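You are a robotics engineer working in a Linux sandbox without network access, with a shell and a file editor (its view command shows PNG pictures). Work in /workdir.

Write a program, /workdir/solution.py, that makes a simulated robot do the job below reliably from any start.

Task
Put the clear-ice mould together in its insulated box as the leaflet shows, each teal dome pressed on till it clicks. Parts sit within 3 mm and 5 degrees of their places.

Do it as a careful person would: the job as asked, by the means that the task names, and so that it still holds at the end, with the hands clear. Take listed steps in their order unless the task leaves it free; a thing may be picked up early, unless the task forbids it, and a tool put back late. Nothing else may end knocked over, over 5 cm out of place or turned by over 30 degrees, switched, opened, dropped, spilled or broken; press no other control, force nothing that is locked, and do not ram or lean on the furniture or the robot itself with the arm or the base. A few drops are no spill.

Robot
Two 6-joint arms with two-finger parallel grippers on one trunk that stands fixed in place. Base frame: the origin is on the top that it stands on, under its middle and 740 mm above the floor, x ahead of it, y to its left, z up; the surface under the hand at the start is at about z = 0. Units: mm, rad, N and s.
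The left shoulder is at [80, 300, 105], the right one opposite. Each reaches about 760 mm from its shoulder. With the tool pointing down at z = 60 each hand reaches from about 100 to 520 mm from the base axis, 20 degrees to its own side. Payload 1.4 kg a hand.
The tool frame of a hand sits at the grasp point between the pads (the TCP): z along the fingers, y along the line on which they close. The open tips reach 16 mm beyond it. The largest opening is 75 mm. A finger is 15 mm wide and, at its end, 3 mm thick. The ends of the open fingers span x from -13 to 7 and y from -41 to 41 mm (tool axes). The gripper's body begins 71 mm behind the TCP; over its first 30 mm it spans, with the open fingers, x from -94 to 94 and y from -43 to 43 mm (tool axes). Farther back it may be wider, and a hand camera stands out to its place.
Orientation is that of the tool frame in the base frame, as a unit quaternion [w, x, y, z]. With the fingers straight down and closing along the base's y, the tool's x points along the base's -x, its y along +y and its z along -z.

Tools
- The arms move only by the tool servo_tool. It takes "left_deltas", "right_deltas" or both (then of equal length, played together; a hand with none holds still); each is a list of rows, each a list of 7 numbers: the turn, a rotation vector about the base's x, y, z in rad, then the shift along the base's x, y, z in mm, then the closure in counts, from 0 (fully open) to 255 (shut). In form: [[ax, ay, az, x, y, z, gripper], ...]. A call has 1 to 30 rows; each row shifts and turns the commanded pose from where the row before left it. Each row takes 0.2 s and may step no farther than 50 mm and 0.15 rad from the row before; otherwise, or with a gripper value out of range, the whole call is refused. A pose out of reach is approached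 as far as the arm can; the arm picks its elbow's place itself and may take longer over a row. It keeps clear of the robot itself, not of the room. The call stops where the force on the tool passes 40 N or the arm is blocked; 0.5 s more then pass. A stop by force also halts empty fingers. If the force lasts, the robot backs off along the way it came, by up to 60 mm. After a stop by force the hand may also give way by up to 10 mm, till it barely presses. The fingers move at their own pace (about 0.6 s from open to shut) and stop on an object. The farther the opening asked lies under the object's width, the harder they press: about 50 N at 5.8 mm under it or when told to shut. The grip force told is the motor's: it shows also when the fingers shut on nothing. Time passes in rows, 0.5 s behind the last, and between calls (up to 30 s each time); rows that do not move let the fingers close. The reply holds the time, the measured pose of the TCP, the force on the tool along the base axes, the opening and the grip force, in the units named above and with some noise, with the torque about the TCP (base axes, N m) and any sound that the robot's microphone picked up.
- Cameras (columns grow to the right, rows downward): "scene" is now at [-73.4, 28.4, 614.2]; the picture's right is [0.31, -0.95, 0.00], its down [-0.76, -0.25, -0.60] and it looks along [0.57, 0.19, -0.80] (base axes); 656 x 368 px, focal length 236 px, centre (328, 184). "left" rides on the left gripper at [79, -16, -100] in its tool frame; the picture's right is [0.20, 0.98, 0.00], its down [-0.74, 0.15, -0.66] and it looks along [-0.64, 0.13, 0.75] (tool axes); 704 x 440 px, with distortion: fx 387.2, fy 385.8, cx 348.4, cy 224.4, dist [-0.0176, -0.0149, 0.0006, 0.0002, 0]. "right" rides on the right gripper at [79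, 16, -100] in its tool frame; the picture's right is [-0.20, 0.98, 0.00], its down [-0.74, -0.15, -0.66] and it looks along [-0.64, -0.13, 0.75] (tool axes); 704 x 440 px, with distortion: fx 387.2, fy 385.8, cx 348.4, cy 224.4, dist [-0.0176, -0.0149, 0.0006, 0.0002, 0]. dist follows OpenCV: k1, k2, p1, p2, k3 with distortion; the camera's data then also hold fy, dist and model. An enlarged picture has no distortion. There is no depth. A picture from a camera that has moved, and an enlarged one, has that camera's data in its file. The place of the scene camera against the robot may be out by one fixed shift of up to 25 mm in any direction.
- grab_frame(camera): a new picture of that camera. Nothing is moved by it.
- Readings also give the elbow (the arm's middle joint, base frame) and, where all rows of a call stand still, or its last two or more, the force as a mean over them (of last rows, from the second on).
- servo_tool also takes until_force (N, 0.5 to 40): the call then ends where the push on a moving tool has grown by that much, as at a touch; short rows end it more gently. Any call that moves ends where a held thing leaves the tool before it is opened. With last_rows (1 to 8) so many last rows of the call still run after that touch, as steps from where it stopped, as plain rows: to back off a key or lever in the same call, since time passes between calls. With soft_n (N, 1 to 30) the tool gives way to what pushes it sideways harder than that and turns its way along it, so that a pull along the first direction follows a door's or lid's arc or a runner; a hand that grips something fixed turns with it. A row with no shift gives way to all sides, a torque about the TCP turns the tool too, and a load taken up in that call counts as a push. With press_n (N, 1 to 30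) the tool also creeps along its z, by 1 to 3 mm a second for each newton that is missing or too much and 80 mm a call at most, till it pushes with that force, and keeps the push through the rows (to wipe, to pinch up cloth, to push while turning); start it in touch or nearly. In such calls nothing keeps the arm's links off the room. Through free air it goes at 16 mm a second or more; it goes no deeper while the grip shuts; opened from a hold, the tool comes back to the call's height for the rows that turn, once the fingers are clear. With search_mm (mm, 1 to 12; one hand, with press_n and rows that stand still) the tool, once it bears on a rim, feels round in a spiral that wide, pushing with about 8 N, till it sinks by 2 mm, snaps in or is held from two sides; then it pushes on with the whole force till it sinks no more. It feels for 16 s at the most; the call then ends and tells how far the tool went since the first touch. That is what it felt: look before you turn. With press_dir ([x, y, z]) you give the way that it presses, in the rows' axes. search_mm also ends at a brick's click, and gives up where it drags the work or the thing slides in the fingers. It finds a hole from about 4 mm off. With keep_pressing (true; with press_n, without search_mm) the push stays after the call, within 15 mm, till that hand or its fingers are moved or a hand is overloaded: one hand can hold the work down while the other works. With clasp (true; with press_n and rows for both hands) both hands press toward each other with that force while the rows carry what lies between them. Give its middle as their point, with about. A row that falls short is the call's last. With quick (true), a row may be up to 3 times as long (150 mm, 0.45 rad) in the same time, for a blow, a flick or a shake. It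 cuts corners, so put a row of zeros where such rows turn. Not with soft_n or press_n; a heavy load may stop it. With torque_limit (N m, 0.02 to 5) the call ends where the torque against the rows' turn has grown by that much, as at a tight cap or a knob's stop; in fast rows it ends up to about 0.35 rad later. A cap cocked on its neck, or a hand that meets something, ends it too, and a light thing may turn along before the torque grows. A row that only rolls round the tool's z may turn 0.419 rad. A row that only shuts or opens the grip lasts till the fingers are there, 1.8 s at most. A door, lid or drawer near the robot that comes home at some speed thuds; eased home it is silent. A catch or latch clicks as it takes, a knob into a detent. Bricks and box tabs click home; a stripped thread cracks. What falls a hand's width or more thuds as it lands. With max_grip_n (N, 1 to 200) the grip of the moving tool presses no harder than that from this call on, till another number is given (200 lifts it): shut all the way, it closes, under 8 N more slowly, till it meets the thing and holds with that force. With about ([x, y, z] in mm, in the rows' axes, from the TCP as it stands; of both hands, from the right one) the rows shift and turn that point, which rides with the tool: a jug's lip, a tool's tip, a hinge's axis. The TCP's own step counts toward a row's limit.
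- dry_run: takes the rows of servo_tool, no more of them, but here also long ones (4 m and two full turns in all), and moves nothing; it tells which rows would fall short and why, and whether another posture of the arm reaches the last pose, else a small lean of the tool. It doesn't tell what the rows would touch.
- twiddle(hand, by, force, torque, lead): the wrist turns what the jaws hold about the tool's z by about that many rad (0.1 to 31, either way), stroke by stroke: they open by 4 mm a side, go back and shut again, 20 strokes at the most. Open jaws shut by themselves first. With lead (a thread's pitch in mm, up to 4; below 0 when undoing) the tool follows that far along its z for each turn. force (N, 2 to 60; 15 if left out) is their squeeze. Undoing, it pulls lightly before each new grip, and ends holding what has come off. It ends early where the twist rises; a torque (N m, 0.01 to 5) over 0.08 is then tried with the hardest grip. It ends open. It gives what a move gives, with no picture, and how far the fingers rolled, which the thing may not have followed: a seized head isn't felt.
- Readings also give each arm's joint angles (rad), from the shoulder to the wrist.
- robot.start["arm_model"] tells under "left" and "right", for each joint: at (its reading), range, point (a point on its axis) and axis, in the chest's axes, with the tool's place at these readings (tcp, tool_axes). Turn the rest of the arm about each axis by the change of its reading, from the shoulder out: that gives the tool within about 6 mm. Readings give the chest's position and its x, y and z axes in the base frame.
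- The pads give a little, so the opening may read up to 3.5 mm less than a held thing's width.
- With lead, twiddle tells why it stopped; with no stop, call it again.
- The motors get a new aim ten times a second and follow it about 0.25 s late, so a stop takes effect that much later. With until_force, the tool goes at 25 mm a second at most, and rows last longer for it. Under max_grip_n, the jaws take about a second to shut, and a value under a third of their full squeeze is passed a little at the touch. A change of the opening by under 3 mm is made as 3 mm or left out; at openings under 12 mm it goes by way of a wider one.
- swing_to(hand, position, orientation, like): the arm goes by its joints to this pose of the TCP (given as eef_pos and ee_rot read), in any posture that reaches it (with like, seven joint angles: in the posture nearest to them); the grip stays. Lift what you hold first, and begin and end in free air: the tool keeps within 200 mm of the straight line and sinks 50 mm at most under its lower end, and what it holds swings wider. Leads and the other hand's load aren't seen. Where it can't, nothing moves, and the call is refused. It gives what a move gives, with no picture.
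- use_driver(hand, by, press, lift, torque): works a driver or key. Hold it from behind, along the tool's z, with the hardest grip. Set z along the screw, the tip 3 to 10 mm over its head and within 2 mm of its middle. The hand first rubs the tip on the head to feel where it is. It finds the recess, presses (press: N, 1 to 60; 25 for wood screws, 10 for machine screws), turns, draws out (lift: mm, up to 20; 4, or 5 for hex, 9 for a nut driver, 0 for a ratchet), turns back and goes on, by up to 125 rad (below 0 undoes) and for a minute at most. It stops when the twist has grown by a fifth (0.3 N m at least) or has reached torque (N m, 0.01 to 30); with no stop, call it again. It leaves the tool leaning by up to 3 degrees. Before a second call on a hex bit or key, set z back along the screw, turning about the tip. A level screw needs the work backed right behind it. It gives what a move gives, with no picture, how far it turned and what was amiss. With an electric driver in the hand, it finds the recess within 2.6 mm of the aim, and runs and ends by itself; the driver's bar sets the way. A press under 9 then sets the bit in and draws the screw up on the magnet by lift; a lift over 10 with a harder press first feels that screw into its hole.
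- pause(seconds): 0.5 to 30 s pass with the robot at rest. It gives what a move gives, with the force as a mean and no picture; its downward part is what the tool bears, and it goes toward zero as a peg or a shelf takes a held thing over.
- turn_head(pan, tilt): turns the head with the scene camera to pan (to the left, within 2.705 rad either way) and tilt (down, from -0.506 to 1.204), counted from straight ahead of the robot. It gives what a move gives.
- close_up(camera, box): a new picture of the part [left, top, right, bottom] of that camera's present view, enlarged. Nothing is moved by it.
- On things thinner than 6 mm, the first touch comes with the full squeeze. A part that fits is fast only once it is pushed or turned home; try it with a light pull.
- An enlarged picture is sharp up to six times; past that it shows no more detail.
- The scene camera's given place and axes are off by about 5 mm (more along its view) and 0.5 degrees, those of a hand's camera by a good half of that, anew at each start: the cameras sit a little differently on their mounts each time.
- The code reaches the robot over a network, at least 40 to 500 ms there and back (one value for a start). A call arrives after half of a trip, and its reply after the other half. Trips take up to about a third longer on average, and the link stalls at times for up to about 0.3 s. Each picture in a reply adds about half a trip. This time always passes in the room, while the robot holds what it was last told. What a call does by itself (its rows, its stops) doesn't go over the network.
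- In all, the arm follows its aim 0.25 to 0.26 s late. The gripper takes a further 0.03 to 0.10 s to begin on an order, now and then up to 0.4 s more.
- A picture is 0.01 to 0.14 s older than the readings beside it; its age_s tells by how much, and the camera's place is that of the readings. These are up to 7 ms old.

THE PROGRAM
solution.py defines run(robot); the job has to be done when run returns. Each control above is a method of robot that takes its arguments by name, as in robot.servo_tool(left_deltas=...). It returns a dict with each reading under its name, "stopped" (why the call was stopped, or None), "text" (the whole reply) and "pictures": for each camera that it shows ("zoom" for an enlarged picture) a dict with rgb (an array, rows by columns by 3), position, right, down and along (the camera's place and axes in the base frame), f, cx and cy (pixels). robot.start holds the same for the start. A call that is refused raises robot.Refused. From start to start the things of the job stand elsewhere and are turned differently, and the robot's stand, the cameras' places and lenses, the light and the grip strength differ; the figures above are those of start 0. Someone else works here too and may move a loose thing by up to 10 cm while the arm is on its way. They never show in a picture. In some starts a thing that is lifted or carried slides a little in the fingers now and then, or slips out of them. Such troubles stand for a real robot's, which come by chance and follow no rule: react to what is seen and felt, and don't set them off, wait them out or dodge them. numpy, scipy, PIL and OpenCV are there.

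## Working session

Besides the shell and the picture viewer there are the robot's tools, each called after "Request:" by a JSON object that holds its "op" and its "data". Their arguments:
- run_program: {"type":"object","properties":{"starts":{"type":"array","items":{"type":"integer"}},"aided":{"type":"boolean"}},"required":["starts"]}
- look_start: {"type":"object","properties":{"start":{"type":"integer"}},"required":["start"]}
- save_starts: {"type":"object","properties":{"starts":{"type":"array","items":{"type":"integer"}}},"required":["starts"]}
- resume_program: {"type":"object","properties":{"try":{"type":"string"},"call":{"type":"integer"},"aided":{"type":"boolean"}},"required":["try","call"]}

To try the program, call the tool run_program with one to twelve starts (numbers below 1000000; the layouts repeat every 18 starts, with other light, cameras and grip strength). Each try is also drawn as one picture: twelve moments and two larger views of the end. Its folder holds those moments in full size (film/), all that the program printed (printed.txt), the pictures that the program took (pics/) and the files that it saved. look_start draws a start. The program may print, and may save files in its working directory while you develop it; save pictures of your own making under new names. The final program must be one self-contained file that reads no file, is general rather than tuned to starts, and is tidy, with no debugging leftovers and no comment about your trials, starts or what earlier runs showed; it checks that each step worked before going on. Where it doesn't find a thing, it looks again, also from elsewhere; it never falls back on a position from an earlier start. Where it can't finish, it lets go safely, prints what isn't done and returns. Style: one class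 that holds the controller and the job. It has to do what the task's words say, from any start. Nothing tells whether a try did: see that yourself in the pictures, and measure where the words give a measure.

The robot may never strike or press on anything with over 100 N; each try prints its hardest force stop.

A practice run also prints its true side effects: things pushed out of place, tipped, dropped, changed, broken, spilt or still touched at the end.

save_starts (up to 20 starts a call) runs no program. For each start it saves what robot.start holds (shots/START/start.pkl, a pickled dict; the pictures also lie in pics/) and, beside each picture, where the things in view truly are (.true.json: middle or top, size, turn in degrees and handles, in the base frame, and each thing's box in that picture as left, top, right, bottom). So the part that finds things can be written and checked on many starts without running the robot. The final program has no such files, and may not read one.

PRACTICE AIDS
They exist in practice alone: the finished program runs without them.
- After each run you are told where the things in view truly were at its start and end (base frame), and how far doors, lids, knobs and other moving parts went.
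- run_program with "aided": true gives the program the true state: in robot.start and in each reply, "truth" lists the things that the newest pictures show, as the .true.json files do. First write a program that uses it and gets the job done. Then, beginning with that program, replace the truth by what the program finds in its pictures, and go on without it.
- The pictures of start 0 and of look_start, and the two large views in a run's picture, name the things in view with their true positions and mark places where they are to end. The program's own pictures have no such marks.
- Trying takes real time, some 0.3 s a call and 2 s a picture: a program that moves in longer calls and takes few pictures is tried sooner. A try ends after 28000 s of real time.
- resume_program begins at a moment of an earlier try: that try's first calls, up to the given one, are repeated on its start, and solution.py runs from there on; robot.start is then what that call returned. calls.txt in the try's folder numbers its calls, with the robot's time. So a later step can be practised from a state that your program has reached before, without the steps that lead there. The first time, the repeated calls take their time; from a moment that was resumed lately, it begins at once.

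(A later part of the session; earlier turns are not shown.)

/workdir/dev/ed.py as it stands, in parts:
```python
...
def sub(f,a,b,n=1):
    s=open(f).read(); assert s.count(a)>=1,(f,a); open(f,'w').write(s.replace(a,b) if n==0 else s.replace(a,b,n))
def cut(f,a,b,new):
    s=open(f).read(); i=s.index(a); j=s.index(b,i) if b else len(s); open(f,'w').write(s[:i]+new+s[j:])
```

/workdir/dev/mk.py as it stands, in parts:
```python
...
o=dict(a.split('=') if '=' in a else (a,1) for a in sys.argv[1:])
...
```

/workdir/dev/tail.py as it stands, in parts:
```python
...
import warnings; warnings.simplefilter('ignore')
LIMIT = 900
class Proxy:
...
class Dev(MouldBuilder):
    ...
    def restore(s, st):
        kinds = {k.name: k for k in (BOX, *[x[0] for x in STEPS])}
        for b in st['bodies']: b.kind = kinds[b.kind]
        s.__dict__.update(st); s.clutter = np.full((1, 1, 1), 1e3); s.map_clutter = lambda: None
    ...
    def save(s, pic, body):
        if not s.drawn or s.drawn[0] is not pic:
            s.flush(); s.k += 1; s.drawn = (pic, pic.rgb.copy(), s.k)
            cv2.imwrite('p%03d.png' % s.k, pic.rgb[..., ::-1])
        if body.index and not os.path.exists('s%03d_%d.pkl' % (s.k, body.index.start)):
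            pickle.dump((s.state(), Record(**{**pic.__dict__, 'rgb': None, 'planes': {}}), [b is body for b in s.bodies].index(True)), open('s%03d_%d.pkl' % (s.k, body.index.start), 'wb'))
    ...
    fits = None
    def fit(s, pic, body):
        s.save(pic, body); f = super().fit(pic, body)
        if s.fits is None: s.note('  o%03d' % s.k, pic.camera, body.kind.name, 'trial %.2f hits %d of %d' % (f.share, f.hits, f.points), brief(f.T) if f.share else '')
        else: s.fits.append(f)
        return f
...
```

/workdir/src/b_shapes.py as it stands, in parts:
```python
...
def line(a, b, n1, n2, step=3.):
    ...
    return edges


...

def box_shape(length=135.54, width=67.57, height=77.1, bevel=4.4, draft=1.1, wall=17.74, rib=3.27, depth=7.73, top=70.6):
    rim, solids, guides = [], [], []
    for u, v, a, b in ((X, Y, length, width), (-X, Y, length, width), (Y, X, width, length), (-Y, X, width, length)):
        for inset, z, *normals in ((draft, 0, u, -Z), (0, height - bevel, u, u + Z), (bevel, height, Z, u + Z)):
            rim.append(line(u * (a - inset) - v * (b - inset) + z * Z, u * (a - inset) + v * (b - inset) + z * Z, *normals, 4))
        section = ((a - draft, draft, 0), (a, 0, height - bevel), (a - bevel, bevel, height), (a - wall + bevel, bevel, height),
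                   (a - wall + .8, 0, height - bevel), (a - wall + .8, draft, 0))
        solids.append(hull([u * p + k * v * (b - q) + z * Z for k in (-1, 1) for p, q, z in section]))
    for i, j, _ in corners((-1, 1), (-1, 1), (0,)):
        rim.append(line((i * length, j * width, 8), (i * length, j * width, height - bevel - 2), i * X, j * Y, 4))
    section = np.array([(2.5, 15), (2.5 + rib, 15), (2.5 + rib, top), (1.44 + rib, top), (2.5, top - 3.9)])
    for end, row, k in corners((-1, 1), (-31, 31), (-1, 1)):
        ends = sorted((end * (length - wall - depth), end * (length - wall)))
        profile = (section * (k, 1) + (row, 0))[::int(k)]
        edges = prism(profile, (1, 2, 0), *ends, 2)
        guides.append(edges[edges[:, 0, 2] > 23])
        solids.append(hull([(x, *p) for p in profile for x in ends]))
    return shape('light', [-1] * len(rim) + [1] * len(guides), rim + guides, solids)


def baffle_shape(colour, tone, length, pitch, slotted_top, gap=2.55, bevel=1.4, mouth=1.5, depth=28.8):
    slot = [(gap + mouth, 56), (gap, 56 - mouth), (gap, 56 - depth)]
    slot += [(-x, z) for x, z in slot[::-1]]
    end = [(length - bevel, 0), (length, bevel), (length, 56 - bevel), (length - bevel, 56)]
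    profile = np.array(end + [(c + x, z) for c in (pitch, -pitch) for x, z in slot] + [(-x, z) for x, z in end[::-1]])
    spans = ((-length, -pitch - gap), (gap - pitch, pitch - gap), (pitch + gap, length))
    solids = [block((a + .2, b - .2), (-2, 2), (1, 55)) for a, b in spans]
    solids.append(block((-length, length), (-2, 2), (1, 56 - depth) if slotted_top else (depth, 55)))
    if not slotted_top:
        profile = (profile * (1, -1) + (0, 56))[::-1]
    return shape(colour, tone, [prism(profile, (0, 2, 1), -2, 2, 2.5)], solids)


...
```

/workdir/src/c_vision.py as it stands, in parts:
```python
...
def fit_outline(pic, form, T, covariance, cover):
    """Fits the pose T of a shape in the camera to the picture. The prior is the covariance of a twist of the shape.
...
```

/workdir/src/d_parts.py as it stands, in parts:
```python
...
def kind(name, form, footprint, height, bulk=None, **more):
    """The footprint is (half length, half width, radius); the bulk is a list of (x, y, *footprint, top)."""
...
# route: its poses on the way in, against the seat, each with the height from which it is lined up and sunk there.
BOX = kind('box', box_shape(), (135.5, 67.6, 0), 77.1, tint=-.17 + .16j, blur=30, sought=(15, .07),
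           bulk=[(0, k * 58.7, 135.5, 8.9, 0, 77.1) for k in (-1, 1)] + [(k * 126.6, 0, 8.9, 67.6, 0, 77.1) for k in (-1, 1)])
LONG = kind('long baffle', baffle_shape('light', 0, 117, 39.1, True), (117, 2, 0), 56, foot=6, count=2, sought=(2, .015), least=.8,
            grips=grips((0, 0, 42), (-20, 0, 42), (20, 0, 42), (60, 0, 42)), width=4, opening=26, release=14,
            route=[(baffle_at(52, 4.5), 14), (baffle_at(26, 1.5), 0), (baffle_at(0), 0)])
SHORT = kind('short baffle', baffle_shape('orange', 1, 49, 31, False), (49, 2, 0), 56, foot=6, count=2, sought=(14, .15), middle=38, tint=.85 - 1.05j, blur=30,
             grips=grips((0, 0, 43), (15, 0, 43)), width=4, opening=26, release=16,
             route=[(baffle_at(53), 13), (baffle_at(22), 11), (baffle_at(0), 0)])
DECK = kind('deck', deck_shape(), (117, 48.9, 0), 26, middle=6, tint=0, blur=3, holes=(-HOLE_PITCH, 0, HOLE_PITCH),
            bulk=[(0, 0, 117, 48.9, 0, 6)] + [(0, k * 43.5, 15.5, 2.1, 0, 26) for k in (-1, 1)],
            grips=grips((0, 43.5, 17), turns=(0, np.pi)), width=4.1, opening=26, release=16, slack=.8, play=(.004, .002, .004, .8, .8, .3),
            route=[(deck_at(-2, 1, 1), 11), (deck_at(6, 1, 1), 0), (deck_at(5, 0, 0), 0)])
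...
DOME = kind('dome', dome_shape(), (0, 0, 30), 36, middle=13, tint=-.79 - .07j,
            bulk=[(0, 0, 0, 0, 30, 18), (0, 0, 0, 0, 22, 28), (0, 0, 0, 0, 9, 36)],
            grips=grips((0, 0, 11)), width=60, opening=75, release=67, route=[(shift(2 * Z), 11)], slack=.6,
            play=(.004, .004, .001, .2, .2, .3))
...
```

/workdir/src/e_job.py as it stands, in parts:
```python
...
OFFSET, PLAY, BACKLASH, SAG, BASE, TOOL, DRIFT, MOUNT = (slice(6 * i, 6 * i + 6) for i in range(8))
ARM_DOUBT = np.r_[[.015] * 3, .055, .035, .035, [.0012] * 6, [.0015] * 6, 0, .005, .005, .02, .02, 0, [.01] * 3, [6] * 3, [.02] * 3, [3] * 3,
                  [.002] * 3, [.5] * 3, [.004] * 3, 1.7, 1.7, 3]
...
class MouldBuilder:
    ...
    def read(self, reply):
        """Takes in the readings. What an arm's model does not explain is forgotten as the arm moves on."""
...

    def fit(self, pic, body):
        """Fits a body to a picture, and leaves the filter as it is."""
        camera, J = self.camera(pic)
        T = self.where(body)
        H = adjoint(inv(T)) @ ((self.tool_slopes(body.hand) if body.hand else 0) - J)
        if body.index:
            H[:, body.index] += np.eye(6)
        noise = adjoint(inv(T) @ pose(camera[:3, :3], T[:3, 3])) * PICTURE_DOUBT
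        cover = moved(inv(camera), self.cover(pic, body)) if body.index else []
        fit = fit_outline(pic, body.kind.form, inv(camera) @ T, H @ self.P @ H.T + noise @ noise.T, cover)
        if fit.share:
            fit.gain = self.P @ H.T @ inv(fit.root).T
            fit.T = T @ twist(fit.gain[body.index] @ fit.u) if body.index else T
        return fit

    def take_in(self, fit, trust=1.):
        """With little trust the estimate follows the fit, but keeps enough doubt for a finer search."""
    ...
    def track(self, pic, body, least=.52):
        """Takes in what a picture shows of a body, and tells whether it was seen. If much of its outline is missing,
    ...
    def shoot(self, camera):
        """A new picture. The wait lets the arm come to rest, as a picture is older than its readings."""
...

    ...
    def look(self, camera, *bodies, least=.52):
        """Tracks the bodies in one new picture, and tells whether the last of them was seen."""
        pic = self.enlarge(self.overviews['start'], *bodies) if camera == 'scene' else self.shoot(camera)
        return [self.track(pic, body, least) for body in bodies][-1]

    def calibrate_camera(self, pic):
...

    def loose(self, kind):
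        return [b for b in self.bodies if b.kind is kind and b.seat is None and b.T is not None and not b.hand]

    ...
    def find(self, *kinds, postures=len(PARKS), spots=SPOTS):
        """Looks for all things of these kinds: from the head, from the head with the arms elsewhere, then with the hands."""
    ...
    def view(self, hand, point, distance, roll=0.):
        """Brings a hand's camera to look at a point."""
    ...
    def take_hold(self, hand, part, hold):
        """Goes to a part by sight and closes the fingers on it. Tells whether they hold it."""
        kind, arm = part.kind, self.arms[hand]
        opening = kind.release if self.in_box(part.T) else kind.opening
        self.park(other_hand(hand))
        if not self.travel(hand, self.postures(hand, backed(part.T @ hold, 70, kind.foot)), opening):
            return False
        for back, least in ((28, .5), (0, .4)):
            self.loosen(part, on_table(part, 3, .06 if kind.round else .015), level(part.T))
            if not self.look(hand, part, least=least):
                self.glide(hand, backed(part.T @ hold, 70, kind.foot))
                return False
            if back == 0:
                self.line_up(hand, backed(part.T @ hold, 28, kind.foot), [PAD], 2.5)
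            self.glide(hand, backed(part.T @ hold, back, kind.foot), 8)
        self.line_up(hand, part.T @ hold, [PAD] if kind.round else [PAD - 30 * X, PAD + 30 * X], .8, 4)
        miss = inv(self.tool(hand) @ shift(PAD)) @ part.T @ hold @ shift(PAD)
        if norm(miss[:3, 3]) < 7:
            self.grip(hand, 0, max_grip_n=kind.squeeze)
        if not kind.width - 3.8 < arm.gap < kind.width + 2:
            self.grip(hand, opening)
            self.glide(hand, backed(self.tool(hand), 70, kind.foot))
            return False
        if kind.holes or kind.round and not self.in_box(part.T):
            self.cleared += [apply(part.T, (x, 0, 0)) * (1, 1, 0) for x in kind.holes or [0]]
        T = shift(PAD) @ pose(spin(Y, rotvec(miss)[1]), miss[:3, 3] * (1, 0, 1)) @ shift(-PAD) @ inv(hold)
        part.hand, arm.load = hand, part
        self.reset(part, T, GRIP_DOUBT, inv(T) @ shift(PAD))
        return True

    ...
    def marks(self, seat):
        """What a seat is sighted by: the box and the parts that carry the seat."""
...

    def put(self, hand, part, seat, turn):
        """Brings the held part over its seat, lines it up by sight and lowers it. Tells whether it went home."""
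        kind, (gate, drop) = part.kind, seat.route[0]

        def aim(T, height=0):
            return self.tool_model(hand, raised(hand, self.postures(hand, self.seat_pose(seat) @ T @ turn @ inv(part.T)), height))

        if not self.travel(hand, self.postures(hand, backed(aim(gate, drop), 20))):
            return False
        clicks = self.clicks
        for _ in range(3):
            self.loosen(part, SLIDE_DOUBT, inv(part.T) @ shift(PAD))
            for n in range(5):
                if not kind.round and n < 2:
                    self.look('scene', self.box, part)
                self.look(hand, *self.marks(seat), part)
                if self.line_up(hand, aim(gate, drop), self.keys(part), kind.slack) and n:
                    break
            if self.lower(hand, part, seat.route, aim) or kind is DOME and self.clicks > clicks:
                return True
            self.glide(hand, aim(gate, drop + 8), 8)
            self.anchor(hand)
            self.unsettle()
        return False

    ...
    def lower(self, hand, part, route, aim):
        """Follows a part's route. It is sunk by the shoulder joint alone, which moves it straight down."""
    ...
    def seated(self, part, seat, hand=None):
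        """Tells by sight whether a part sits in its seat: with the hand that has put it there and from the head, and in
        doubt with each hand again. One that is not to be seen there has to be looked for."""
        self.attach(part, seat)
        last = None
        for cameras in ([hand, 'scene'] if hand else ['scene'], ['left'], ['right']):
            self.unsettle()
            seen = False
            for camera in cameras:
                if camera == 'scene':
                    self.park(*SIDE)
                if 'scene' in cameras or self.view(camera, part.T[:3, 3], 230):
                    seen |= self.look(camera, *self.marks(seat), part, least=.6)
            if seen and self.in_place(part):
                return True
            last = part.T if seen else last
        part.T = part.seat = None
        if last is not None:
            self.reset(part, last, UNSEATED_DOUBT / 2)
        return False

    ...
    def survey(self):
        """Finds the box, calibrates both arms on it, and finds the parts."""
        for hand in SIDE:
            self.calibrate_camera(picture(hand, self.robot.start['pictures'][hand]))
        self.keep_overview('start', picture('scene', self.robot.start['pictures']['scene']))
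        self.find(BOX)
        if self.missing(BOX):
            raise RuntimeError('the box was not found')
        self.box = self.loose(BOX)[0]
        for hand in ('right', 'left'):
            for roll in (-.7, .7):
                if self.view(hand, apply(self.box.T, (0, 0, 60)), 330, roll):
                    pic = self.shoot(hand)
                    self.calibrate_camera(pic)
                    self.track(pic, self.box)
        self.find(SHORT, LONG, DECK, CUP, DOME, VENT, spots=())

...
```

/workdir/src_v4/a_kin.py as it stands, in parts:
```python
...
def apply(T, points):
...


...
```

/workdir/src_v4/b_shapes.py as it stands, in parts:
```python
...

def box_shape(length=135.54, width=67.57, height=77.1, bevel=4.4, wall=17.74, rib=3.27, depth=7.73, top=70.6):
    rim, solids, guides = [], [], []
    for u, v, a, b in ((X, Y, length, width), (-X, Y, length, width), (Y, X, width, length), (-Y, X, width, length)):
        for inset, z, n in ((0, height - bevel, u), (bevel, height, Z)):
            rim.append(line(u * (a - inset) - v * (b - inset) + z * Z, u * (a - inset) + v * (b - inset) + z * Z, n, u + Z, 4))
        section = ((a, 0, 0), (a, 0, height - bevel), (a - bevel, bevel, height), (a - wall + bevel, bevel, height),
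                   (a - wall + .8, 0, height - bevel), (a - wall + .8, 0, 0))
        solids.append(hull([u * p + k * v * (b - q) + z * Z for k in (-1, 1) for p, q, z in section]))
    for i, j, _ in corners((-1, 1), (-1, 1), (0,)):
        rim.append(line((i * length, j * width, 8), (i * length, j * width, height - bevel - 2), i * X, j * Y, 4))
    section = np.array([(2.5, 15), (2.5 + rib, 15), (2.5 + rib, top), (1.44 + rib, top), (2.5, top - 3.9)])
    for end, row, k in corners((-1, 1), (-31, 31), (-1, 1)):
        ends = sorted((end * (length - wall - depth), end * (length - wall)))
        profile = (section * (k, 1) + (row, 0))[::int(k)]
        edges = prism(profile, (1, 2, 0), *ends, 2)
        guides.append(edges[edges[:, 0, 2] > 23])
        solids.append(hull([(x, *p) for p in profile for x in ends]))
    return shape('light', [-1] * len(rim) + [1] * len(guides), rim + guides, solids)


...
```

```bash
cd /workdir/dev; cp ../src_v4/b_shapes.py /tmp/b_old.py; python3 - <<'E'
from ed import *
s=open(B).read(); o=open('/tmp/b_old.py').read()
a,b=s.index('def box_shape'),s.index('def baffle_shape'); s=s[:a]+o[o.index('def box_shape'):o.index('def baffle_shape')]+s[b:]; open(B,'w').write(s)
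sub(B,"def box_shape(length=135.54, width=67.57, height=77.1, bevel=4.4, wall=17.74, rib=3.27, depth=7.73, top=70.6):\n",
'''def box_shape(with_foot, length=135.54, width=67.57, height=77.1, bevel=4.4, wall=17.74, rib=3.27, depth=7.73, top=70.6):
    """The edges at the foot help to find the box, but its shadow makes them too vague for fine work."""
''')
sub(B,"for inset, z, n in ((0, height - bevel, u), (bevel, height, Z)):\n            rim.append(line(u * (a - inset) - v * (b - inset) + z * Z, u * (a - inset) + v * (b - inset) + z * Z, n, u + Z, 4))",
"for inset, z, *normals in [(0, height - bevel, u, u + Z), (bevel, height, Z, u + Z)] + [(1.1, 0, u, -Z)] * with_foot:\n            rim.append(line(u * (a - inset) - v * (b - inset) + z * Z, u * (a - inset) + v * (b - inset) + z * Z, *normals, 4))")
sub(B,"section = ((a, 0, 0), (a, 0,","section = ((a - 1.1 * with_foot, 1.1 * with_foot, 0), (a, 0,")
sub(B,"(a - wall + .8, 0, 0))","(a - wall + .8, 1.1, 0))")
sub(D,"BOX = kind('box', box_shape(), (135.5, 67.6, 0), 77.1, tint","BOX = kind('box', box_shape(False), (135.5, 67.6, 0), 77.1, whole=box_shape(True), tint")
sub(J,"def fit(self, pic, body):","def fit(self, pic, body, form=None):")
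sub(J,"fit = fit_outline(pic, body.kind.form, inv","fit = fit_outline(pic, form or body.kind.form, inv")
sub(T,"def fit(s, pic, body):\n        s.save(pic, body); f = super().fit(pic, body)","def fit(s, pic, body, *a):\n        s.save(pic, body); f = super().fit(pic, body, *a)")
cut(J,"        for hand in ('right', 'left'):\n            for roll","        self.find(SHORT, LONG, DECK","""        self.calibrate_arm('right')
        self.calibrate_arm('left')
""")
sub(J,"    def loose(self, kind):",'''    def calibrate_arm(self, hand):
        """Finds an arm's errors from two views of the box. A view that does not fit well is left out."""
        views = 0
        for roll in (-.7, .7, 0, -1.2, 1.2):
            if views < 2 and self.view(hand, apply(self.box.T, (0, 0, 60)), 330, roll):
                pic = self.shoot(hand)
                self.calibrate_camera(pic)
                before = self.x.copy(), self.P.copy(), self.box.T
                for trust in (1e-4, 1e-3, 0):
                    fit = self.fit(pic, self.box, BOX.whole)
                    if fit.share:
                        self.take_in(fit, trust)
                if fit.share > .68 and self.track(pic, self.box):
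                    views += 1
                else:
                    self.x, self.P, self.box.T = before

    def loose(self, kind):''')
sub(J,'''        """Tracks the bodies in one new picture, and tells whether the last of them was seen."""''','''        """Tracks the bodies in one new picture, and tells whether any of the first was seen, and whether the last was."""''')
sub(J,"        return [self.track(pic, body, least) for body in bodies][-1]","        seen = [self.track(pic, body, least) for body in bodies]\n        return np.array([any(seen[:-1]), seen[-1]])")
sub(J,"if not self.look(hand, part, least=least):","if not self.look(hand, part, least=least)[-1]:")
sub(J,"seen |= self.look(camera, *self.marks(seat), part, least=.6)","seen |= self.look(camera, *self.marks(seat), part, least=.6)[-1]")
sub(J,'''            for n in range(5):
                if not kind.round and n < 2:
                    self.look('scene', self.box, part)
                self.look(hand, *self.marks(seat), part)
''','''            seen = np.full(2, not seat.final)
            for n in range(5):
                if not kind.round and n < 2:
                    seen |= self.look('scene', self.box, part)
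                seen |= self.look(hand, *self.marks(seat), part)
''')
sub(J,"            if self.lower(hand, part, seat.route, aim) or kind is DOME","            if seen.all() and self.lower(hand, part, seat.route, aim) or kind is DOME")
sub(T,"LIMIT = 900","LIMIT = 800")
E
python3 mk.py && python3 - <<'E'
from r1 import *
j,pic,b=restore('018_start8',4); k=j.arms['right'].errors; i=np.arange(k.start,k.start+6); j.P[i,i]+=ARM_DOUBT[:6]**2-.02**2
j.view=lambda *a: True; j.shoot=lambda h: pic; j.calibrate_arm('right'); print(np.degrees(j.x[k][OFFSET]), j.fit(pic,b).share)
E
```

```text
[-0.63  0.18  0.26  7.12  0.78  1.9 ] 0.7942857142857143
```

Request:
{"op": "run_program", "data": {"starts": [19,21,23,25,26,27,29,30,33,43,45,20]}}

```text
start 19: the program ran to its end; ended at 809 s after 488 calls; force stops 0; side effects: none; picture: runs/019_start19/film.png
truly, at the start (base frame, mm): long baffle middle [442.0, 296.0, 34.0], turned -174.0 degrees; short baffle middle [385.0, 217.0, 34.0], turned -174.0 degrees; long baffle middle [446.0, 260.0, 34.0], turned -174.0 degrees; short baffle middle [516.0, 232.0, 34.0], turned -174.0 degrees; mould deck middle [310.0, -9.0, 13.0], turned -93.0 degrees; lower ball mould middle [324.0, -197.0, 16.0], turned 94.0 degrees; overflow vent middle [189.0, 28.0, 13.0], turned -165.0 degrees; lower ball mould middle [440.0, -202.0, 16.0], turned -93.0 degrees; overflow vent middle [197.0, -242.0, 13.0], turned 144.0 degrees; lower ball mould middle [307.0, -379.0, 16.0], turned 127.0 degrees; overflow vent middle [636.0, -286.0, 13.0], turned 142.0 degrees; upper ball mould middle [331.0, -287.0, 18.0], turned 95.0 degrees; upper ball mould middle [502.0, -312.0, 18.0], turned 77.0 degrees; upper ball mould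 middle [539.0, -187.0, 18.0], turned -93.0 degrees; baffle holder middle [446.0, 260.0, 10.0], turned -84.0 degrees; button plate middle [440.0, -415.0, 17.0], turned 0.0 degrees
truly, at the end (base frame, mm): long baffle middle [429.0, 0.0, 44.0], turned 90.0 degrees; mould deck middle [460.0, 1.0, 85.0], turned -90.0 degrees; lower ball mould middle [461.0, -78.0, 75.0], turned 101.0 degrees; overflow vent middle [459.0, 1.0, 125.0], turned 166.0 degrees; lower ball mould middle [459.0, 1.0, 75.0], turned -98.0 degrees; overflow vent middle [458.0, 79.0, 125.0], turned 163.0 degrees; lower ball mould middle [459.0, 79.0, 75.0], turned -94.0 degrees; overflow vent middle [461.0, -77.0, 125.0], turned 137.0 degrees; upper ball mould middle [461.0, -78.0, 105.0], turned -163.0 degrees; upper ball mould middle [459.0, 1.0, 105.0], turned 143.0 degrees; upper ball mould middle [459.0, 79.0, 105.0], turned -123.0 degrees; valve spring middle [266.0, -499.0, 16.0], turned 90.0 degrees; valve spring middle [266.0, -543.0, 16.0], turned 90.0 degrees; bowl seal middle [260.0, 485.0, 4.0], turned 90.0 degrees; valve spring middle [266.0, -587.0, 16.0], turned 90.0 degrees; valve spool middle [314.0, -499.0, 22.0], turned 90.0 degrees
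calls 488 robot s 807.7 real s 1455

start 21: the program ran to its end; ended at 731 s after 457 calls; force stops 0; side effects: none; picture: runs/019_start21/film.png
truly, at the start (base frame, mm): long baffle middle [397.0, 434.0, 34.0], turned -170.0 degrees; short baffle middle [345.0, 352.0, 34.0], turned -170.0 degrees; long baffle middle [404.0, 399.0, 34.0], turned -170.0 degrees; short baffle middle [475.0, 375.0, 34.0], turned -170.0 degrees; mould deck middle [307.0, 134.0, 13.0], turned -96.0 degrees; lower ball mould middle [319.0, -168.0, 16.0], turned -12.0 degrees; overflow vent middle [136.0, -90.0, 13.0], turned 10.0 degrees; lower ball mould middle [311.0, -74.0, 16.0], turned -1.0 degrees; overflow vent middle [205.0, 174.0, 13.0], turned 28.0 degrees; lower ball mould middle [526.0, -38.0, 16.0], turned 90.0 degrees; overflow vent middle [598.0, -163.0, 13.0], turned -30.0 degrees; upper ball mould middle [166.0, -11.0, 18.0], turned -77.0 degrees; upper ball mould middle [424.0, -181.0, 18.0], turned 95.0 degrees; upper ball mould middle [415.0, -61.0, 18.0], turned -160.0 degrees; button plate middle [440.0, -265.0, 17.0], turned 0.0 degrees; plate rest middle [440.0, -265.0, 7.0], turned 0.0 degrees
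truly, at the end (base frame, mm): long baffle middle [429.0, 149.0, 44.0], turned 90.0 degrees; short baffle middle [460.0, 189.0, 44.0], turned -180.0 degrees; mould deck middle [459.0, 151.0, 85.0], turned -90.0 degrees; lower ball mould middle [459.0, 151.0, 75.0], turned 42.0 degrees; overflow vent middle [459.0, 151.0, 125.0], turned 100.0 degrees; lower ball mould middle [459.0, 230.0, 75.0], turned 11.0 degrees; overflow vent middle [460.0, 229.0, 125.0], turned -14.0 degrees; lower ball mould middle [459.0, 72.0, 75.0], turned 85.0 degrees; overflow vent middle [459.0, 72.0, 125.0], turned 13.0 degrees; upper ball mould middle [459.0, 151.0, 105.0], turned -24.0 degrees; upper ball mould middle [459.0, 230.0, 105.0], turned -140.0 degrees; upper ball mould middle [459.0, 72.0, 105.0], turned -131.0 degrees; valve spring middle [266.0, -481.0, 16.0], turned 90.0 degrees; valve spring middle [266.0, -525.0, 16.0], turned 90.0 degrees; valve spring middle [266.0, -437.0, 16.0], turned 90.0 degrees; valve spring middle [266.0, -393.0, 16.0], turned 90.0 degrees
calls 457 robot s 729.1 real s 1326

start 23: the program ran to its end; ended at 808 s after 486 calls; force stops 0; side effects: none; picture: runs/019_start23/film.png
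truly, at the start (base frame, mm): long baffle middle [398.0, 292.0, 34.0], turned 177.0 degrees; short baffle middle [328.0, 224.0, 34.0], turned 177.0 degrees; long baffle middle [396.0, 256.0, 34.0], turned 177.0 degrees; short baffle middle [460.0, 216.0, 34.0], turned 177.0 degrees; mould deck middle [199.0, -6.0, 13.0], turned 95.0 degrees; lower ball mould middle [50.0, -137.0, 16.0], turned 120.0 degrees; overflow vent middle [187.0, -203.0, 13.0], turned -20.0 degrees; lower ball mould middle [387.0, -202.0, 16.0], turned -44.0 degrees; overflow vent middle [297.0, -106.0, 13.0], turned -101.0 degrees; lower ball mould middle [516.0, -218.0, 16.0], turned 57.0 degrees; overflow vent middle [307.0, -193.0, 13.0], turned -5.0 degrees; upper ball mould middle [325.0, -318.0, 18.0], turned 64.0 degrees; upper ball mould middle [429.0, -316.0, 18.0], turned 97.0 degrees; upper ball mould middle [575.0, -329.0, 18.0], turned -50.0 degrees; baffle holder middle [396.0, 256.0, 10.0], turned -93.0 degrees; button plate middle [440.0, -415.0, 17.0], turned 0.0 degrees
truly, at the end (base frame, mm): long baffle middle [427.0, 0.0, 44.0], turned 90.0 degrees; mould deck middle [458.0, 1.0, 85.0], turned 90.0 degrees; lower ball mould middle [457.0, 79.0, 75.0], turned -162.0 degrees; overflow vent middle [457.0, 78.0, 125.0], turned -4.0 degrees; lower ball mould middle [457.0, -76.0, 75.0], turned -86.0 degrees; overflow vent middle [457.0, 1.0, 125.0], turned -72.0 degrees; lower ball mould middle [457.0, 0.0, 75.0], turned 86.0 degrees; overflow vent middle [457.0, -76.0, 125.0], turned 61.0 degrees; upper ball mould middle [457.0, -76.0, 105.0], turned 152.0 degrees; upper ball mould middle [457.0, 79.0, 105.0], turned -173.0 degrees; upper ball mould middle [457.0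, 0.0, 105.0], turned -32.0 degrees; valve spring middle [266.0, -499.0, 16.0], turned 90.0 degrees; bowl seal middle [260.0, 485.0, 4.0], turned 90.0 degrees; valve spring middle [266.0, -455.0, 16.0], turned 90.0 degrees; valve spring middle [266.0, -543.0, 16.0], turned 90.0 degrees; valve spring middle [266.0, -587.0, 16.0], turned 90.0 degrees
calls 486 robot s 806.1 real s 1488

start 25: the program ran to its end; ended at 996 s after 504 calls; force stops 0; side effects: none; picture: runs/019_start25/film.png
truly, at the start (base frame, mm): long baffle middle [260.0, 432.0, 34.0], turned -179.0 degrees; short baffle middle [196.0, 359.0, 34.0], turned -179.0 degrees; long baffle middle [261.0, 396.0, 34.0], turned -179.0 degrees; short baffle middle [328.0, 362.0, 34.0], turned -179.0 degrees; mould deck middle [201.0, 122.0, 13.0], turned 107.0 degrees; lower ball mould middle [277.0, -52.0, 16.0], turned 85.0 degrees; overflow vent middle [129.0, -183.0, 13.0], turned -44.0 degrees; lower ball mould middle [356.0, -51.0, 16.0], turned 93.0 degrees; overflow vent middle [237.0, -231.0, 13.0], turned 21.0 degrees; lower ball mould middle [455.0, -54.0, 16.0], turned 93.0 degrees; overflow vent middle [96.0, -45.0, 13.0], turned -179.0 degrees; upper ball mould middle [278.0, -142.0, 18.0], turned 84.0 degrees; upper ball mould middle [400.0, -133.0, 18.0], turned 90.0 degrees; upper ball mould middle [528.0, -186.0, 18.0], turned 59.0 degrees; button plate middle [390.0, -265.0, 17.0], turned 0.0 degrees; plate rest middle [390.0, -265.0, 7.0], turned 0.0 degrees
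truly, at the end (base frame, mm): short baffle middle [410.0, 188.0, 44.0], turned -180.0 degrees; long baffle middle [379.0, 150.0, 44.0], turned 90.0 degrees; short baffle middle [410.0, 110.0, 44.0], turned -180.0 degrees; mould deck middle [411.0, 150.0, 85.0], turned 90.0 degrees; lower ball mould middle [410.0, 149.0, 75.0], turned 90.0 degrees; overflow vent middle [410.0, 149.0, 125.0], turned -94.0 degrees; lower ball mould middle [411.0, 227.0, 75.0], turned 133.0 degrees; overflow vent middle [410.0, 226.0, 125.0], turned 126.0 degrees; lower ball mould middle [411.0, 72.0, 75.0], turned 122.0 degrees; overflow vent middle [411.0, 72.0, 125.0], turned -52.0 degrees; upper ball mould middle [411.0, 227.0, 105.0], turned 115.0 degrees; upper ball mould middle [410.0, 149.0, 105.0], turned 131.0 degrees; upper ball mould middle [411.0, 72.0, 105.0], turned 64.0 degrees; valve spring middle [216.0, -481.0, 16.0], turned 90.0 degrees; valve spring middle [216.0, -525.0, 16.0], turned 90.0 degrees; valve spool middle [264.0, -481.0, 22.0], turned 90.0 degrees
calls 504 robot s 992.6 real s 1656

start 26: the program ran to its end; ended at 1287 s after 803 calls; force stops 0; side effects: none; picture: runs/019_start26/film.png
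truly, at the start (base frame, mm): long baffle middle [364.0, 366.0, 34.0], turned 179.0 degrees; short baffle middle [297.0, 295.0, 34.0], turned 179.0 degrees; long baffle middle [364.0, 330.0, 34.0], turned 179.0 degrees; short baffle middle [429.0, 292.0, 34.0], turned 179.0 degrees; mould deck middle [261.0, 68.0, 13.0], turned -180.0 degrees; lower ball mould middle [136.0, -41.0, 16.0], turned 93.0 degrees; overflow vent middle [96.0, -141.0, 13.0], turned 147.0 degrees; lower ball mould middle [416.0, -124.0, 16.0], turned 83.0 degrees; overflow vent middle [321.0, 176.0, 13.0], turned 109.0 degrees; lower ball mould middle [524.0, -126.0, 16.0], turned 84.0 degrees; overflow vent middle [298.0, -275.0, 13.0], turned 32.0 degrees; upper ball mould middle [316.0, -156.0, 18.0], turned -60.0 degrees; upper ball mould middle [443.0, -205.0, 18.0], turned 86.0 degrees; upper ball mould middle [623.0, -153.0, 18.0], turned -142.0 degrees; baffle holder middle [364.0, 330.0, 10.0], turned -91.0 degrees; button plate middle [440.0, -315.0, 17.0], turned 0.0 degrees
truly, at the end (base frame, mm): long baffle middle [429.0, 99.0, 44.0], turned 90.0 degrees; mould deck middle [459.0, 101.0, 85.0], turned 90.0 degrees; lower ball mould middle [458.0, 101.0, 75.0], turned 158.0 degrees; overflow vent middle [96.0, -141.0, 13.0], turned 147.0 degrees; lower ball mould middle [460.0, 179.0, 75.0], turned 101.0 degrees; overflow vent middle [321.0, 176.0, 13.0], turned 109.0 degrees; lower ball mould middle [460.0, 23.0, 75.0], turned 111.0 degrees; overflow vent middle [298.0, -275.0, 13.0], turned 32.0 degrees; upper ball mould middle [469.0, 102.0, 105.0], turned -64.0 degrees; upper ball mould middle [466.0, -200.0, 18.0], turned 75.0 degrees; upper ball mould middle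 [460.0, 23.0, 105.0], turned -79.0 degrees; valve spring middle [266.0, -443.0, 16.0], turned 90.0 degrees; valve spring middle [266.0, -399.0, 16.0], turned 90.0 degrees; valve spring middle [266.0, -487.0, 16.0], turned 90.0 degrees; valve spring middle [266.0, -355.0, 16.0], turned 90.0 degrees; valve spring middle [266.0, -531.0, 16.0], turned 90.0 degrees
Stopped: dev call limit.
Not in place: 2 x dome
Not in place: 3 x vent
calls 803 robot s 1286.8 real s 2774

start 27: the program ran to its end; ended at 987 s after 588 calls; force stops 0; side effects: none; picture: runs/019_start27/film.png
truly, at the start (base frame, mm): long baffle middle [362.0, 442.0, 34.0], turned -160.0 degrees; short baffle middle [325.0, 351.0, 34.0], turned -160.0 degrees; long baffle middle [374.0, 408.0, 34.0], turned -160.0 degrees; short baffle middle [449.0, 397.0, 34.0], turned -160.0 degrees; mould deck middle [250.0, 150.0, 13.0], turned -90.0 degrees; lower ball mould middle [288.0, -33.0, 16.0], turned 84.0 degrees; overflow vent middle [40.0, -86.0, 13.0], turned 108.0 degrees; lower ball mould middle [417.0, -46.0, 16.0], turned -173.0 degrees; overflow vent middle [142.0, -224.0, 13.0], turned 57.0 degrees; lower ball mould middle [355.0, -140.0, 16.0], turned 159.0 degrees; overflow vent middle [238.0, -148.0, 13.0], turned 5.0 degrees; upper ball mould middle [145.0, 195.0, 18.0], turned 93.0 degrees; upper ball mould middle [250.0, -238.0, 18.0], turned -4.0 degrees; upper ball mould middle [549.0, -153.0, 18.0], turned 114.0 degrees; button plate middle [390.0, -265.0, 17.0], turned 0.0 degrees; plate rest middle [390.0, -265.0, 7.0], turned 0.0 degrees
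truly, at the end (base frame, mm): long baffle middle [379.0, 149.0, 44.0], turned 90.0 degrees; short baffle middle [410.0, 189.0, 44.0], turned -180.0 degrees; long baffle middle [441.0, 149.0, 44.0], turned 90.0 degrees; short baffle middle [410.0, 110.0, 44.0], turned -180.0 degrees; mould deck middle [411.0, 151.0, 85.0], turned -90.0 degrees; lower ball mould middle [410.0, 150.0, 75.0], turned 139.0 degrees; overflow vent middle [410.0, 229.0, 125.0], turned -83.0 degrees; lower ball mould middle [411.0, 73.0, 75.0], turned 169.0 degrees; overflow vent middle [410.0, 150.0, 125.0], turned -118.0 degrees; lower ball mould middle [410.0, 229.0, 75.0], turned -145.0 degrees; overflow vent middle [411.0, 73.0, 125.0], turned 71.0 degrees; upper ball mould middle [410.0, 150.0, 105.0], turned -19.0 degrees; upper ball mould middle [410.0, 229.0, 105.0], turned 39.0 degrees; upper ball mould middle [411.0, 73.0, 105.0], turned 169.0 degrees; valve spring middle [216.0, -481.0, 16.0], turned 90.0 degrees; valve spring middle [216.0, -437.0, 16.0], turned 90.0 degrees
calls 588 robot s 984.7 real s 1765

start 29: the program ran to its end; ended at 836 s after 485 calls; force stops 0; side effects: none; picture: runs/019_start29/film.png
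truly, at the start (base frame, mm): long baffle middle [384.0, 338.0, 34.0], turned -171.0 degrees; short baffle middle [330.0, 256.0, 34.0], turned -171.0 degrees; long baffle middle [389.0, 302.0, 34.0], turned -171.0 degrees; short baffle middle [460.0, 277.0, 34.0], turned -171.0 degrees; mould deck middle [304.0, 95.0, 13.0], turned -84.0 degrees; lower ball mould middle [169.0, 15.0, 16.0], turned -139.0 degrees; overflow vent middle [148.0, -194.0, 13.0], turned 34.0 degrees; lower ball mould middle [330.0, -96.0, 16.0], turned -74.0 degrees; overflow vent middle [169.0, -141.0, 13.0], turned 1.0 degrees; lower ball mould middle [463.0, -154.0, 16.0], turned -176.0 degrees; overflow vent middle [177.0, -257.0, 13.0], turned -90.0 degrees; upper ball mould middle [327.0, -255.0, 18.0], turned -8.0 degrees; upper ball mould middle [470.0, -273.0, 18.0], turned 60.0 degrees; upper ball mould middle [635.0, -298.0, 18.0], turned -73.0 degrees; baffle holder middle [389.0, 302.0, 10.0], turned -81.0 degrees; button plate middle [440.0, -365.0, 17.0], turned 0.0 degrees
truly, at the end (base frame, mm): long baffle middle [429.0, 49.0, 44.0], turned 90.0 degrees; short baffle middle [460.0, 87.0, 44.0], turned 180.0 degrees; mould deck middle [460.0, 51.0, 85.0], turned -90.0 degrees; lower ball mould middle [459.0, 128.0, 75.0], turned -95.0 degrees; overflow vent middle [459.0, 128.0, 125.0], turned 124.0 degrees; lower ball mould middle [460.0, 51.0, 75.0], turned -79.0 degrees; overflow vent middle [460.0, 51.0, 125.0], turned 55.0 degrees; lower ball mould middle [460.0, -28.0, 75.0], turned 177.0 degrees; overflow vent middle [461.0, -28.0, 125.0], turned -2.0 degrees; upper ball mould middle [459.0, 128.0, 105.0], turned -2.0 degrees; upper ball mould middle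 [460.0, -28.0, 105.0], turned 77.0 degrees; upper ball mould middle [460.0, 51.0, 105.0], turned -91.0 degrees; valve spring middle [266.0, -493.0, 16.0], turned 90.0 degrees; valve spring middle [266.0, -537.0, 16.0], turned 90.0 degrees; bowl seal middle [260.0, 535.0, 4.0], turned 90.0 degrees; valve spring middle [266.0, -581.0, 16.0], turned 90.0 degrees
calls 485 robot s 833.3 real s 1534

start 30: the program ran to its end; ended at 1016 s after 546 calls; force stops 0; side effects: none; picture: runs/019_start30/film.png
truly, at the start (base frame, mm): long baffle middle [366.0, 675.0, 34.0], turned -170.0 degrees; short baffle middle [314.0, 593.0, 34.0], turned -170.0 degrees; long baffle middle [372.0, 640.0, 34.0], turned -170.0 degrees; short baffle middle [444.0, 616.0, 34.0], turned -170.0 degrees; mould deck middle [303.0, 387.0, 13.0], turned 94.0 degrees; lower ball mould middle [354.0, 152.0, 16.0], turned -60.0 degrees; overflow vent middle [165.0, 40.0, 13.0], turned -164.0 degrees; lower ball mould middle [144.0, 458.0, 16.0], turned 133.0 degrees; overflow vent middle [349.0, 224.0, 13.0], turned 57.0 degrees; lower ball mould middle [505.0, 178.0, 16.0], turned 84.0 degrees; overflow vent middle [411.0, 60.0, 13.0], turned 30.0 degrees; upper ball mould middle [304.0, 18.0, 18.0], turned -67.0 degrees; upper ball mould middle [137.0, 212.0, 18.0], turned -153.0 degrees; upper ball mould middle [472.0, 96.0, 18.0], turned -174.0 degrees; soda gun middle [440.0, -255.0, 55.0], turned -90.0 degrees; insulated box middle [460.0, 400.0, 39.0], turned -90.0 degrees
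truly, at the end (base frame, mm): long baffle middle [429.0, 400.0, 44.0], turned -90.0 degrees; short baffle middle [460.0, 440.0, 44.0], turned -180.0 degrees; long baffle middle [491.0, 401.0, 44.0], turned -90.0 degrees; short baffle middle [460.0, 361.0, 44.0], turned -180.0 degrees; mould deck middle [461.0, 400.0, 85.0], turned 90.0 degrees; lower ball mould middle [461.0, 401.0, 75.0], turned -18.0 degrees; overflow vent middle [461.0, 401.0, 125.0], turned -110.0 degrees; lower ball mould middle [462.0, 323.0, 75.0], turned -64.0 degrees; overflow vent middle [461.0, 323.0, 125.0], turned 27.0 degrees; lower ball mould middle [460.0, 479.0, 75.0], turned 105.0 degrees; overflow vent middle [460.0, 479.0, 125.0], turned 132.0 degrees; upper ball mould middle [460.0, 479.0, 105.0], turned 24.0 degrees; upper ball mould middle [461.0, 401.0, 105.0], turned 119.0 degrees; upper ball mould middle [462.0, 323.0, 105.0], turned -47.0 degrees; baffle holder middle [373.0, 640.0, 10.0], turned -80.0 degrees; valve spool middle [314.0, -231.0, 22.0], turned 90.0 degrees
calls 546 robot s 1012.1 real s 1706

start 33: the program ran to its end; ended at 1035 s after 658 calls; force stops 0; side effects: none; picture: runs/019_start33/film.png
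truly, at the start (base frame, mm): long baffle middle [349.0, 368.0, 34.0], turned -169.0 degrees; short baffle middle [298.0, 284.0, 34.0], turned -169.0 degrees; long baffle middle [356.0, 332.0, 34.0], turned -169.0 degrees; short baffle middle [427.0, 310.0, 34.0], turned -169.0 degrees; mould deck middle [310.0, 76.0, 13.0], turned -90.0 degrees; lower ball mould middle [123.0, -142.0, 16.0], turned 71.0 degrees; overflow vent middle [357.0, -193.0, 13.0], turned 69.0 degrees; lower ball mould middle [430.0, -189.0, 16.0], turned 94.0 degrees; overflow vent middle [316.0, -88.0, 13.0], turned 164.0 degrees; lower ball mould middle [510.0, -126.0, 16.0], turned 85.0 degrees; overflow vent middle [179.0, -11.0, 13.0], turned -158.0 degrees; upper ball mould middle [272.0, -278.0, 18.0], turned -54.0 degrees; upper ball mould middle [655.0, -156.0, 18.0], turned 149.0 degrees; upper ball mould middle [553.0, -221.0, 18.0], turned 76.0 degrees; button plate middle [440.0, -315.0, 17.0], turned 0.0 degrees; baffle holder middle [356.0, 332.0, 10.0], turned -79.0 degrees
truly, at the end (base frame, mm): long baffle middle [429.0, 100.0, 44.0], turned 90.0 degrees; mould deck middle [461.0, 100.0, 85.0], turned -90.0 degrees; lower ball mould middle [460.0, 99.0, 75.0], turned 127.0 degrees; overflow vent middle [357.0, -193.0, 13.0], turned 69.0 degrees; lower ball mould middle [462.0, 178.0, 75.0], turned 111.0 degrees; overflow vent middle [316.0, -88.0, 13.0], turned 164.0 degrees; lower ball mould middle [462.0, 22.0, 75.0], turned 103.0 degrees; overflow vent middle [179.0, -11.0, 13.0], turned -158.0 degrees; upper ball mould middle [470.0, 116.0, 104.0], turned -105.0 degrees; upper ball mould middle [462.0, 22.0, 105.0], turned -143.0 degrees; upper ball mould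 middle [552.0, -114.0, 19.0], turned 162.0 degrees; valve spring middle [266.0, -487.0, 16.0], turned 90.0 degrees; valve spring middle [266.0, -531.0, 16.0], turned 90.0 degrees; valve spring middle [266.0, -575.0, 16.0], turned 90.0 degrees; valve holder middle [290.0, -465.0, 6.0], turned -90.0 degrees; bowl seal middle [260.0, 585.0, 4.0], turned 90.0 degrees
Stopped: a dome was not found.
Not in place: 2 x dome
Not in place: 3 x vent
calls 658 robot s 1035.2 real s 1825

start 43: the program ran to its end; ended at 220 s after 114 calls; force stops 0; side effects: none; picture: runs/019_start43/film.png
truly, at the start (base frame, mm): long baffle middle [260.0, 432.0, 34.0], turned -179.0 degrees; short baffle middle [196.0, 359.0, 34.0], turned -179.0 degrees; long baffle middle [261.0, 396.0, 34.0], turned -179.0 degrees; short baffle middle [328.0, 362.0, 34.0], turned -179.0 degrees; mould deck middle [201.0, 122.0, 13.0], turned 107.0 degrees; lower ball mould middle [277.0, -52.0, 16.0], turned 85.0 degrees; overflow vent middle [129.0, -183.0, 13.0], turned -44.0 degrees; lower ball mould middle [356.0, -51.0, 16.0], turned 93.0 degrees; overflow vent middle [237.0, -231.0, 13.0], turned 21.0 degrees; lower ball mould middle [455.0, -54.0, 16.0], turned 93.0 degrees; overflow vent middle [96.0, -45.0, 13.0], turned -179.0 degrees; upper ball mould middle [278.0, -142.0, 18.0], turned 84.0 degrees; upper ball mould middle [400.0, -133.0, 18.0], turned 90.0 degrees; upper ball mould middle [528.0, -186.0, 18.0], turned 59.0 degrees; button plate middle [390.0, -265.0, 17.0], turned 0.0 degrees; plate rest middle [390.0, -265.0, 7.0], turned 0.0 degrees
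truly, at the end (base frame, mm): long baffle middle [260.0, 432.0, 34.0], turned -179.0 degrees; short baffle middle [196.0, 359.0, 34.0], turned -179.0 degrees; long baffle middle [261.0, 396.0, 34.0], turned -179.0 degrees; short baffle middle [328.0, 362.0, 34.0], turned -179.0 degrees; mould deck middle [201.0, 122.0, 13.0], turned 107.0 degrees; lower ball mould middle [277.0, -52.0, 16.0], turned 85.0 degrees; overflow vent middle [129.0, -183.0, 13.0], turned -44.0 degrees; lower ball mould middle [356.0, -51.0, 16.0], turned 93.0 degrees; overflow vent middle [237.0, -231.0, 13.0], turned 21.0 degrees; lower ball mould middle [455.0, -54.0, 16.0], turned 93.0 degrees; overflow vent middle [96.0, -45.0, 13.0], turned -179.0 degrees; upper ball mould middle [278.0, -142.0, 18.0], turned 84.0 degrees; upper ball mould middle [400.0, -133.0, 18.0], turned 90.0 degrees; upper ball mould middle [528.0, -186.0, 18.0], turned 59.0 degrees; valve spring middle [216.0, -481.0, 16.0], turned 90.0 degrees; valve spring middle [216.0, -437.0, 16.0], turned 90.0 degrees
Stopped: a long baffle was not found.
Not in place: 2 x long baffle
Not in place: 2 x short baffle
Not in place: 1 x deck
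Not in place: 3 x cup
Not in place: 3 x dome
Not in place: 3 x vent
calls 114 robot s 219.8 real s 378

start 45: the program ran to its end; ended at 1153 s after 655 calls; force stops 0; side effects: none; picture: runs/019_start45/film.png
truly, at the start (base frame, mm): long baffle middle [362.0, 442.0, 34.0], turned -160.0 degrees; short baffle middle [325.0, 351.0, 34.0], turned -160.0 degrees; long baffle middle [374.0, 408.0, 34.0], turned -160.0 degrees; short baffle middle [449.0, 397.0, 34.0], turned -160.0 degrees; mould deck middle [250.0, 150.0, 13.0], turned -90.0 degrees; lower ball mould middle [288.0, -33.0, 16.0], turned 84.0 degrees; overflow vent middle [40.0, -86.0, 13.0], turned 108.0 degrees; lower ball mould middle [417.0, -46.0, 16.0], turned -173.0 degrees; overflow vent middle [142.0, -224.0, 13.0], turned 57.0 degrees; lower ball mould middle [355.0, -140.0, 16.0], turned 159.0 degrees; overflow vent middle [238.0, -148.0, 13.0], turned 5.0 degrees; upper ball mould middle [145.0, 195.0, 18.0], turned 93.0 degrees; upper ball mould middle [250.0, -238.0, 18.0], turned -4.0 degrees; upper ball mould middle [549.0, -153.0, 18.0], turned 114.0 degrees; button plate middle [390.0, -265.0, 17.0], turned 0.0 degrees; plate rest middle [390.0, -265.0, 7.0], turned 0.0 degrees
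truly, at the end (base frame, mm): long baffle middle [379.0, 149.0, 44.0], turned 90.0 degrees; mould deck middle [409.0, 149.0, 85.0], turned -90.0 degrees; lower ball mould middle [409.0, 149.0, 75.0], turned 150.0 degrees; overflow vent middle [409.0, 227.0, 125.0], turned 113.0 degrees; lower ball mould middle [409.0, 71.0, 75.0], turned 170.0 degrees; overflow vent middle [409.0, 149.0, 125.0], turned 109.0 degrees; lower ball mould middle [410.0, 227.0, 75.0], turned -145.0 degrees; overflow vent middle [408.0, 71.0, 125.0], turned 71.0 degrees; upper ball mould middle [409.0, 149.0, 105.0], turned -44.0 degrees; upper ball mould middle [410.0, 227.0, 105.0], turned 121.0 degrees; upper ball mould middle [409.0, 71.0, 105.0], turned 157.0 degrees; valve spring middle [216.0, -437.0, 16.0], turned 90.0 degrees; valve spring middle [216.0, -525.0, 16.0], turned 90.0 degrees; valve spool middle [264.0, -481.0, 22.0], turned 90.0 degrees; valve spring middle [216.0, -393.0, 16.0], turned 90.0 degrees; valve spool middle [264.0, -437.0, 22.0], turned 90.0 degrees
calls 655 robot s 1150.7 real s 2006

start 20: the program ran to its end; ended at 829 s after 531 calls; force stops 0; side effects: none; picture: runs/019_start20/film.png
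truly, at the start (base frame, mm): long baffle middle [414.0, 367.0, 34.0], turned -174.0 degrees; short baffle middle [356.0, 288.0, 34.0], turned -174.0 degrees; long baffle middle [418.0, 331.0, 34.0], turned -174.0 degrees; short baffle middle [487.0, 302.0, 34.0], turned -174.0 degrees; mould deck middle [318.0, 126.0, 13.0], turned -90.0 degrees; lower ball mould middle [108.0, -130.0, 16.0], turned 3.0 degrees; overflow vent middle [218.0, 193.0, 13.0], turned 131.0 degrees; lower ball mould middle [429.0, -110.0, 16.0], turned 69.0 degrees; overflow vent middle [404.0, -185.0, 13.0], turned -97.0 degrees; lower ball mould middle [544.0, -129.0, 16.0], turned -176.0 degrees; overflow vent middle [201.0, -291.0, 13.0], turned -173.0 degrees; upper ball mould middle [326.0, -168.0, 18.0], turned -105.0 degrees; upper ball mould middle [317.0, -67.0, 18.0], turned 70.0 degrees; upper ball mould middle [621.0, -233.0, 18.0], turned -109.0 degrees; baffle holder middle [418.0, 331.0, 10.0], turned -84.0 degrees; button plate middle [440.0, -315.0, 17.0], turned 0.0 degrees
truly, at the end (base frame, mm): long baffle middle [429.0, 100.0, 44.0], turned 90.0 degrees; short baffle middle [460.0, 139.0, 44.0], turned -180.0 degrees; mould deck middle [460.0, 101.0, 85.0], turned -90.0 degrees; lower ball mould middle [460.0, 180.0, 75.0], turned 130.0 degrees; overflow vent middle [461.0, 102.0, 125.0], turned -165.0 degrees; lower ball mould middle [459.0, 23.0, 75.0], turned 51.0 degrees; overflow vent middle [460.0, 180.0, 125.0], turned -62.0 degrees; lower ball mould middle [460.0, 102.0, 75.0], turned -158.0 degrees; overflow vent middle [459.0, 23.0, 125.0], turned -65.0 degrees; upper ball mould middle [460.0, 180.0, 105.0], turned -86.0 degrees; upper ball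 mould middle [460.0, 102.0, 105.0], turned 58.0 degrees; upper ball mould middle [459.0, 23.0, 105.0], turned -129.0 degrees; valve spring middle [266.0, -487.0, 16.0], turned 90.0 degrees; valve spring middle [266.0, -531.0, 16.0], turned 90.0 degrees; valve holder middle [290.0, -465.0, 6.0], turned -90.0 degrees; valve spring middle [266.0, -575.0, 16.0], turned 90.0 degrees
calls 531 robot s 826.8 real s 1499
```

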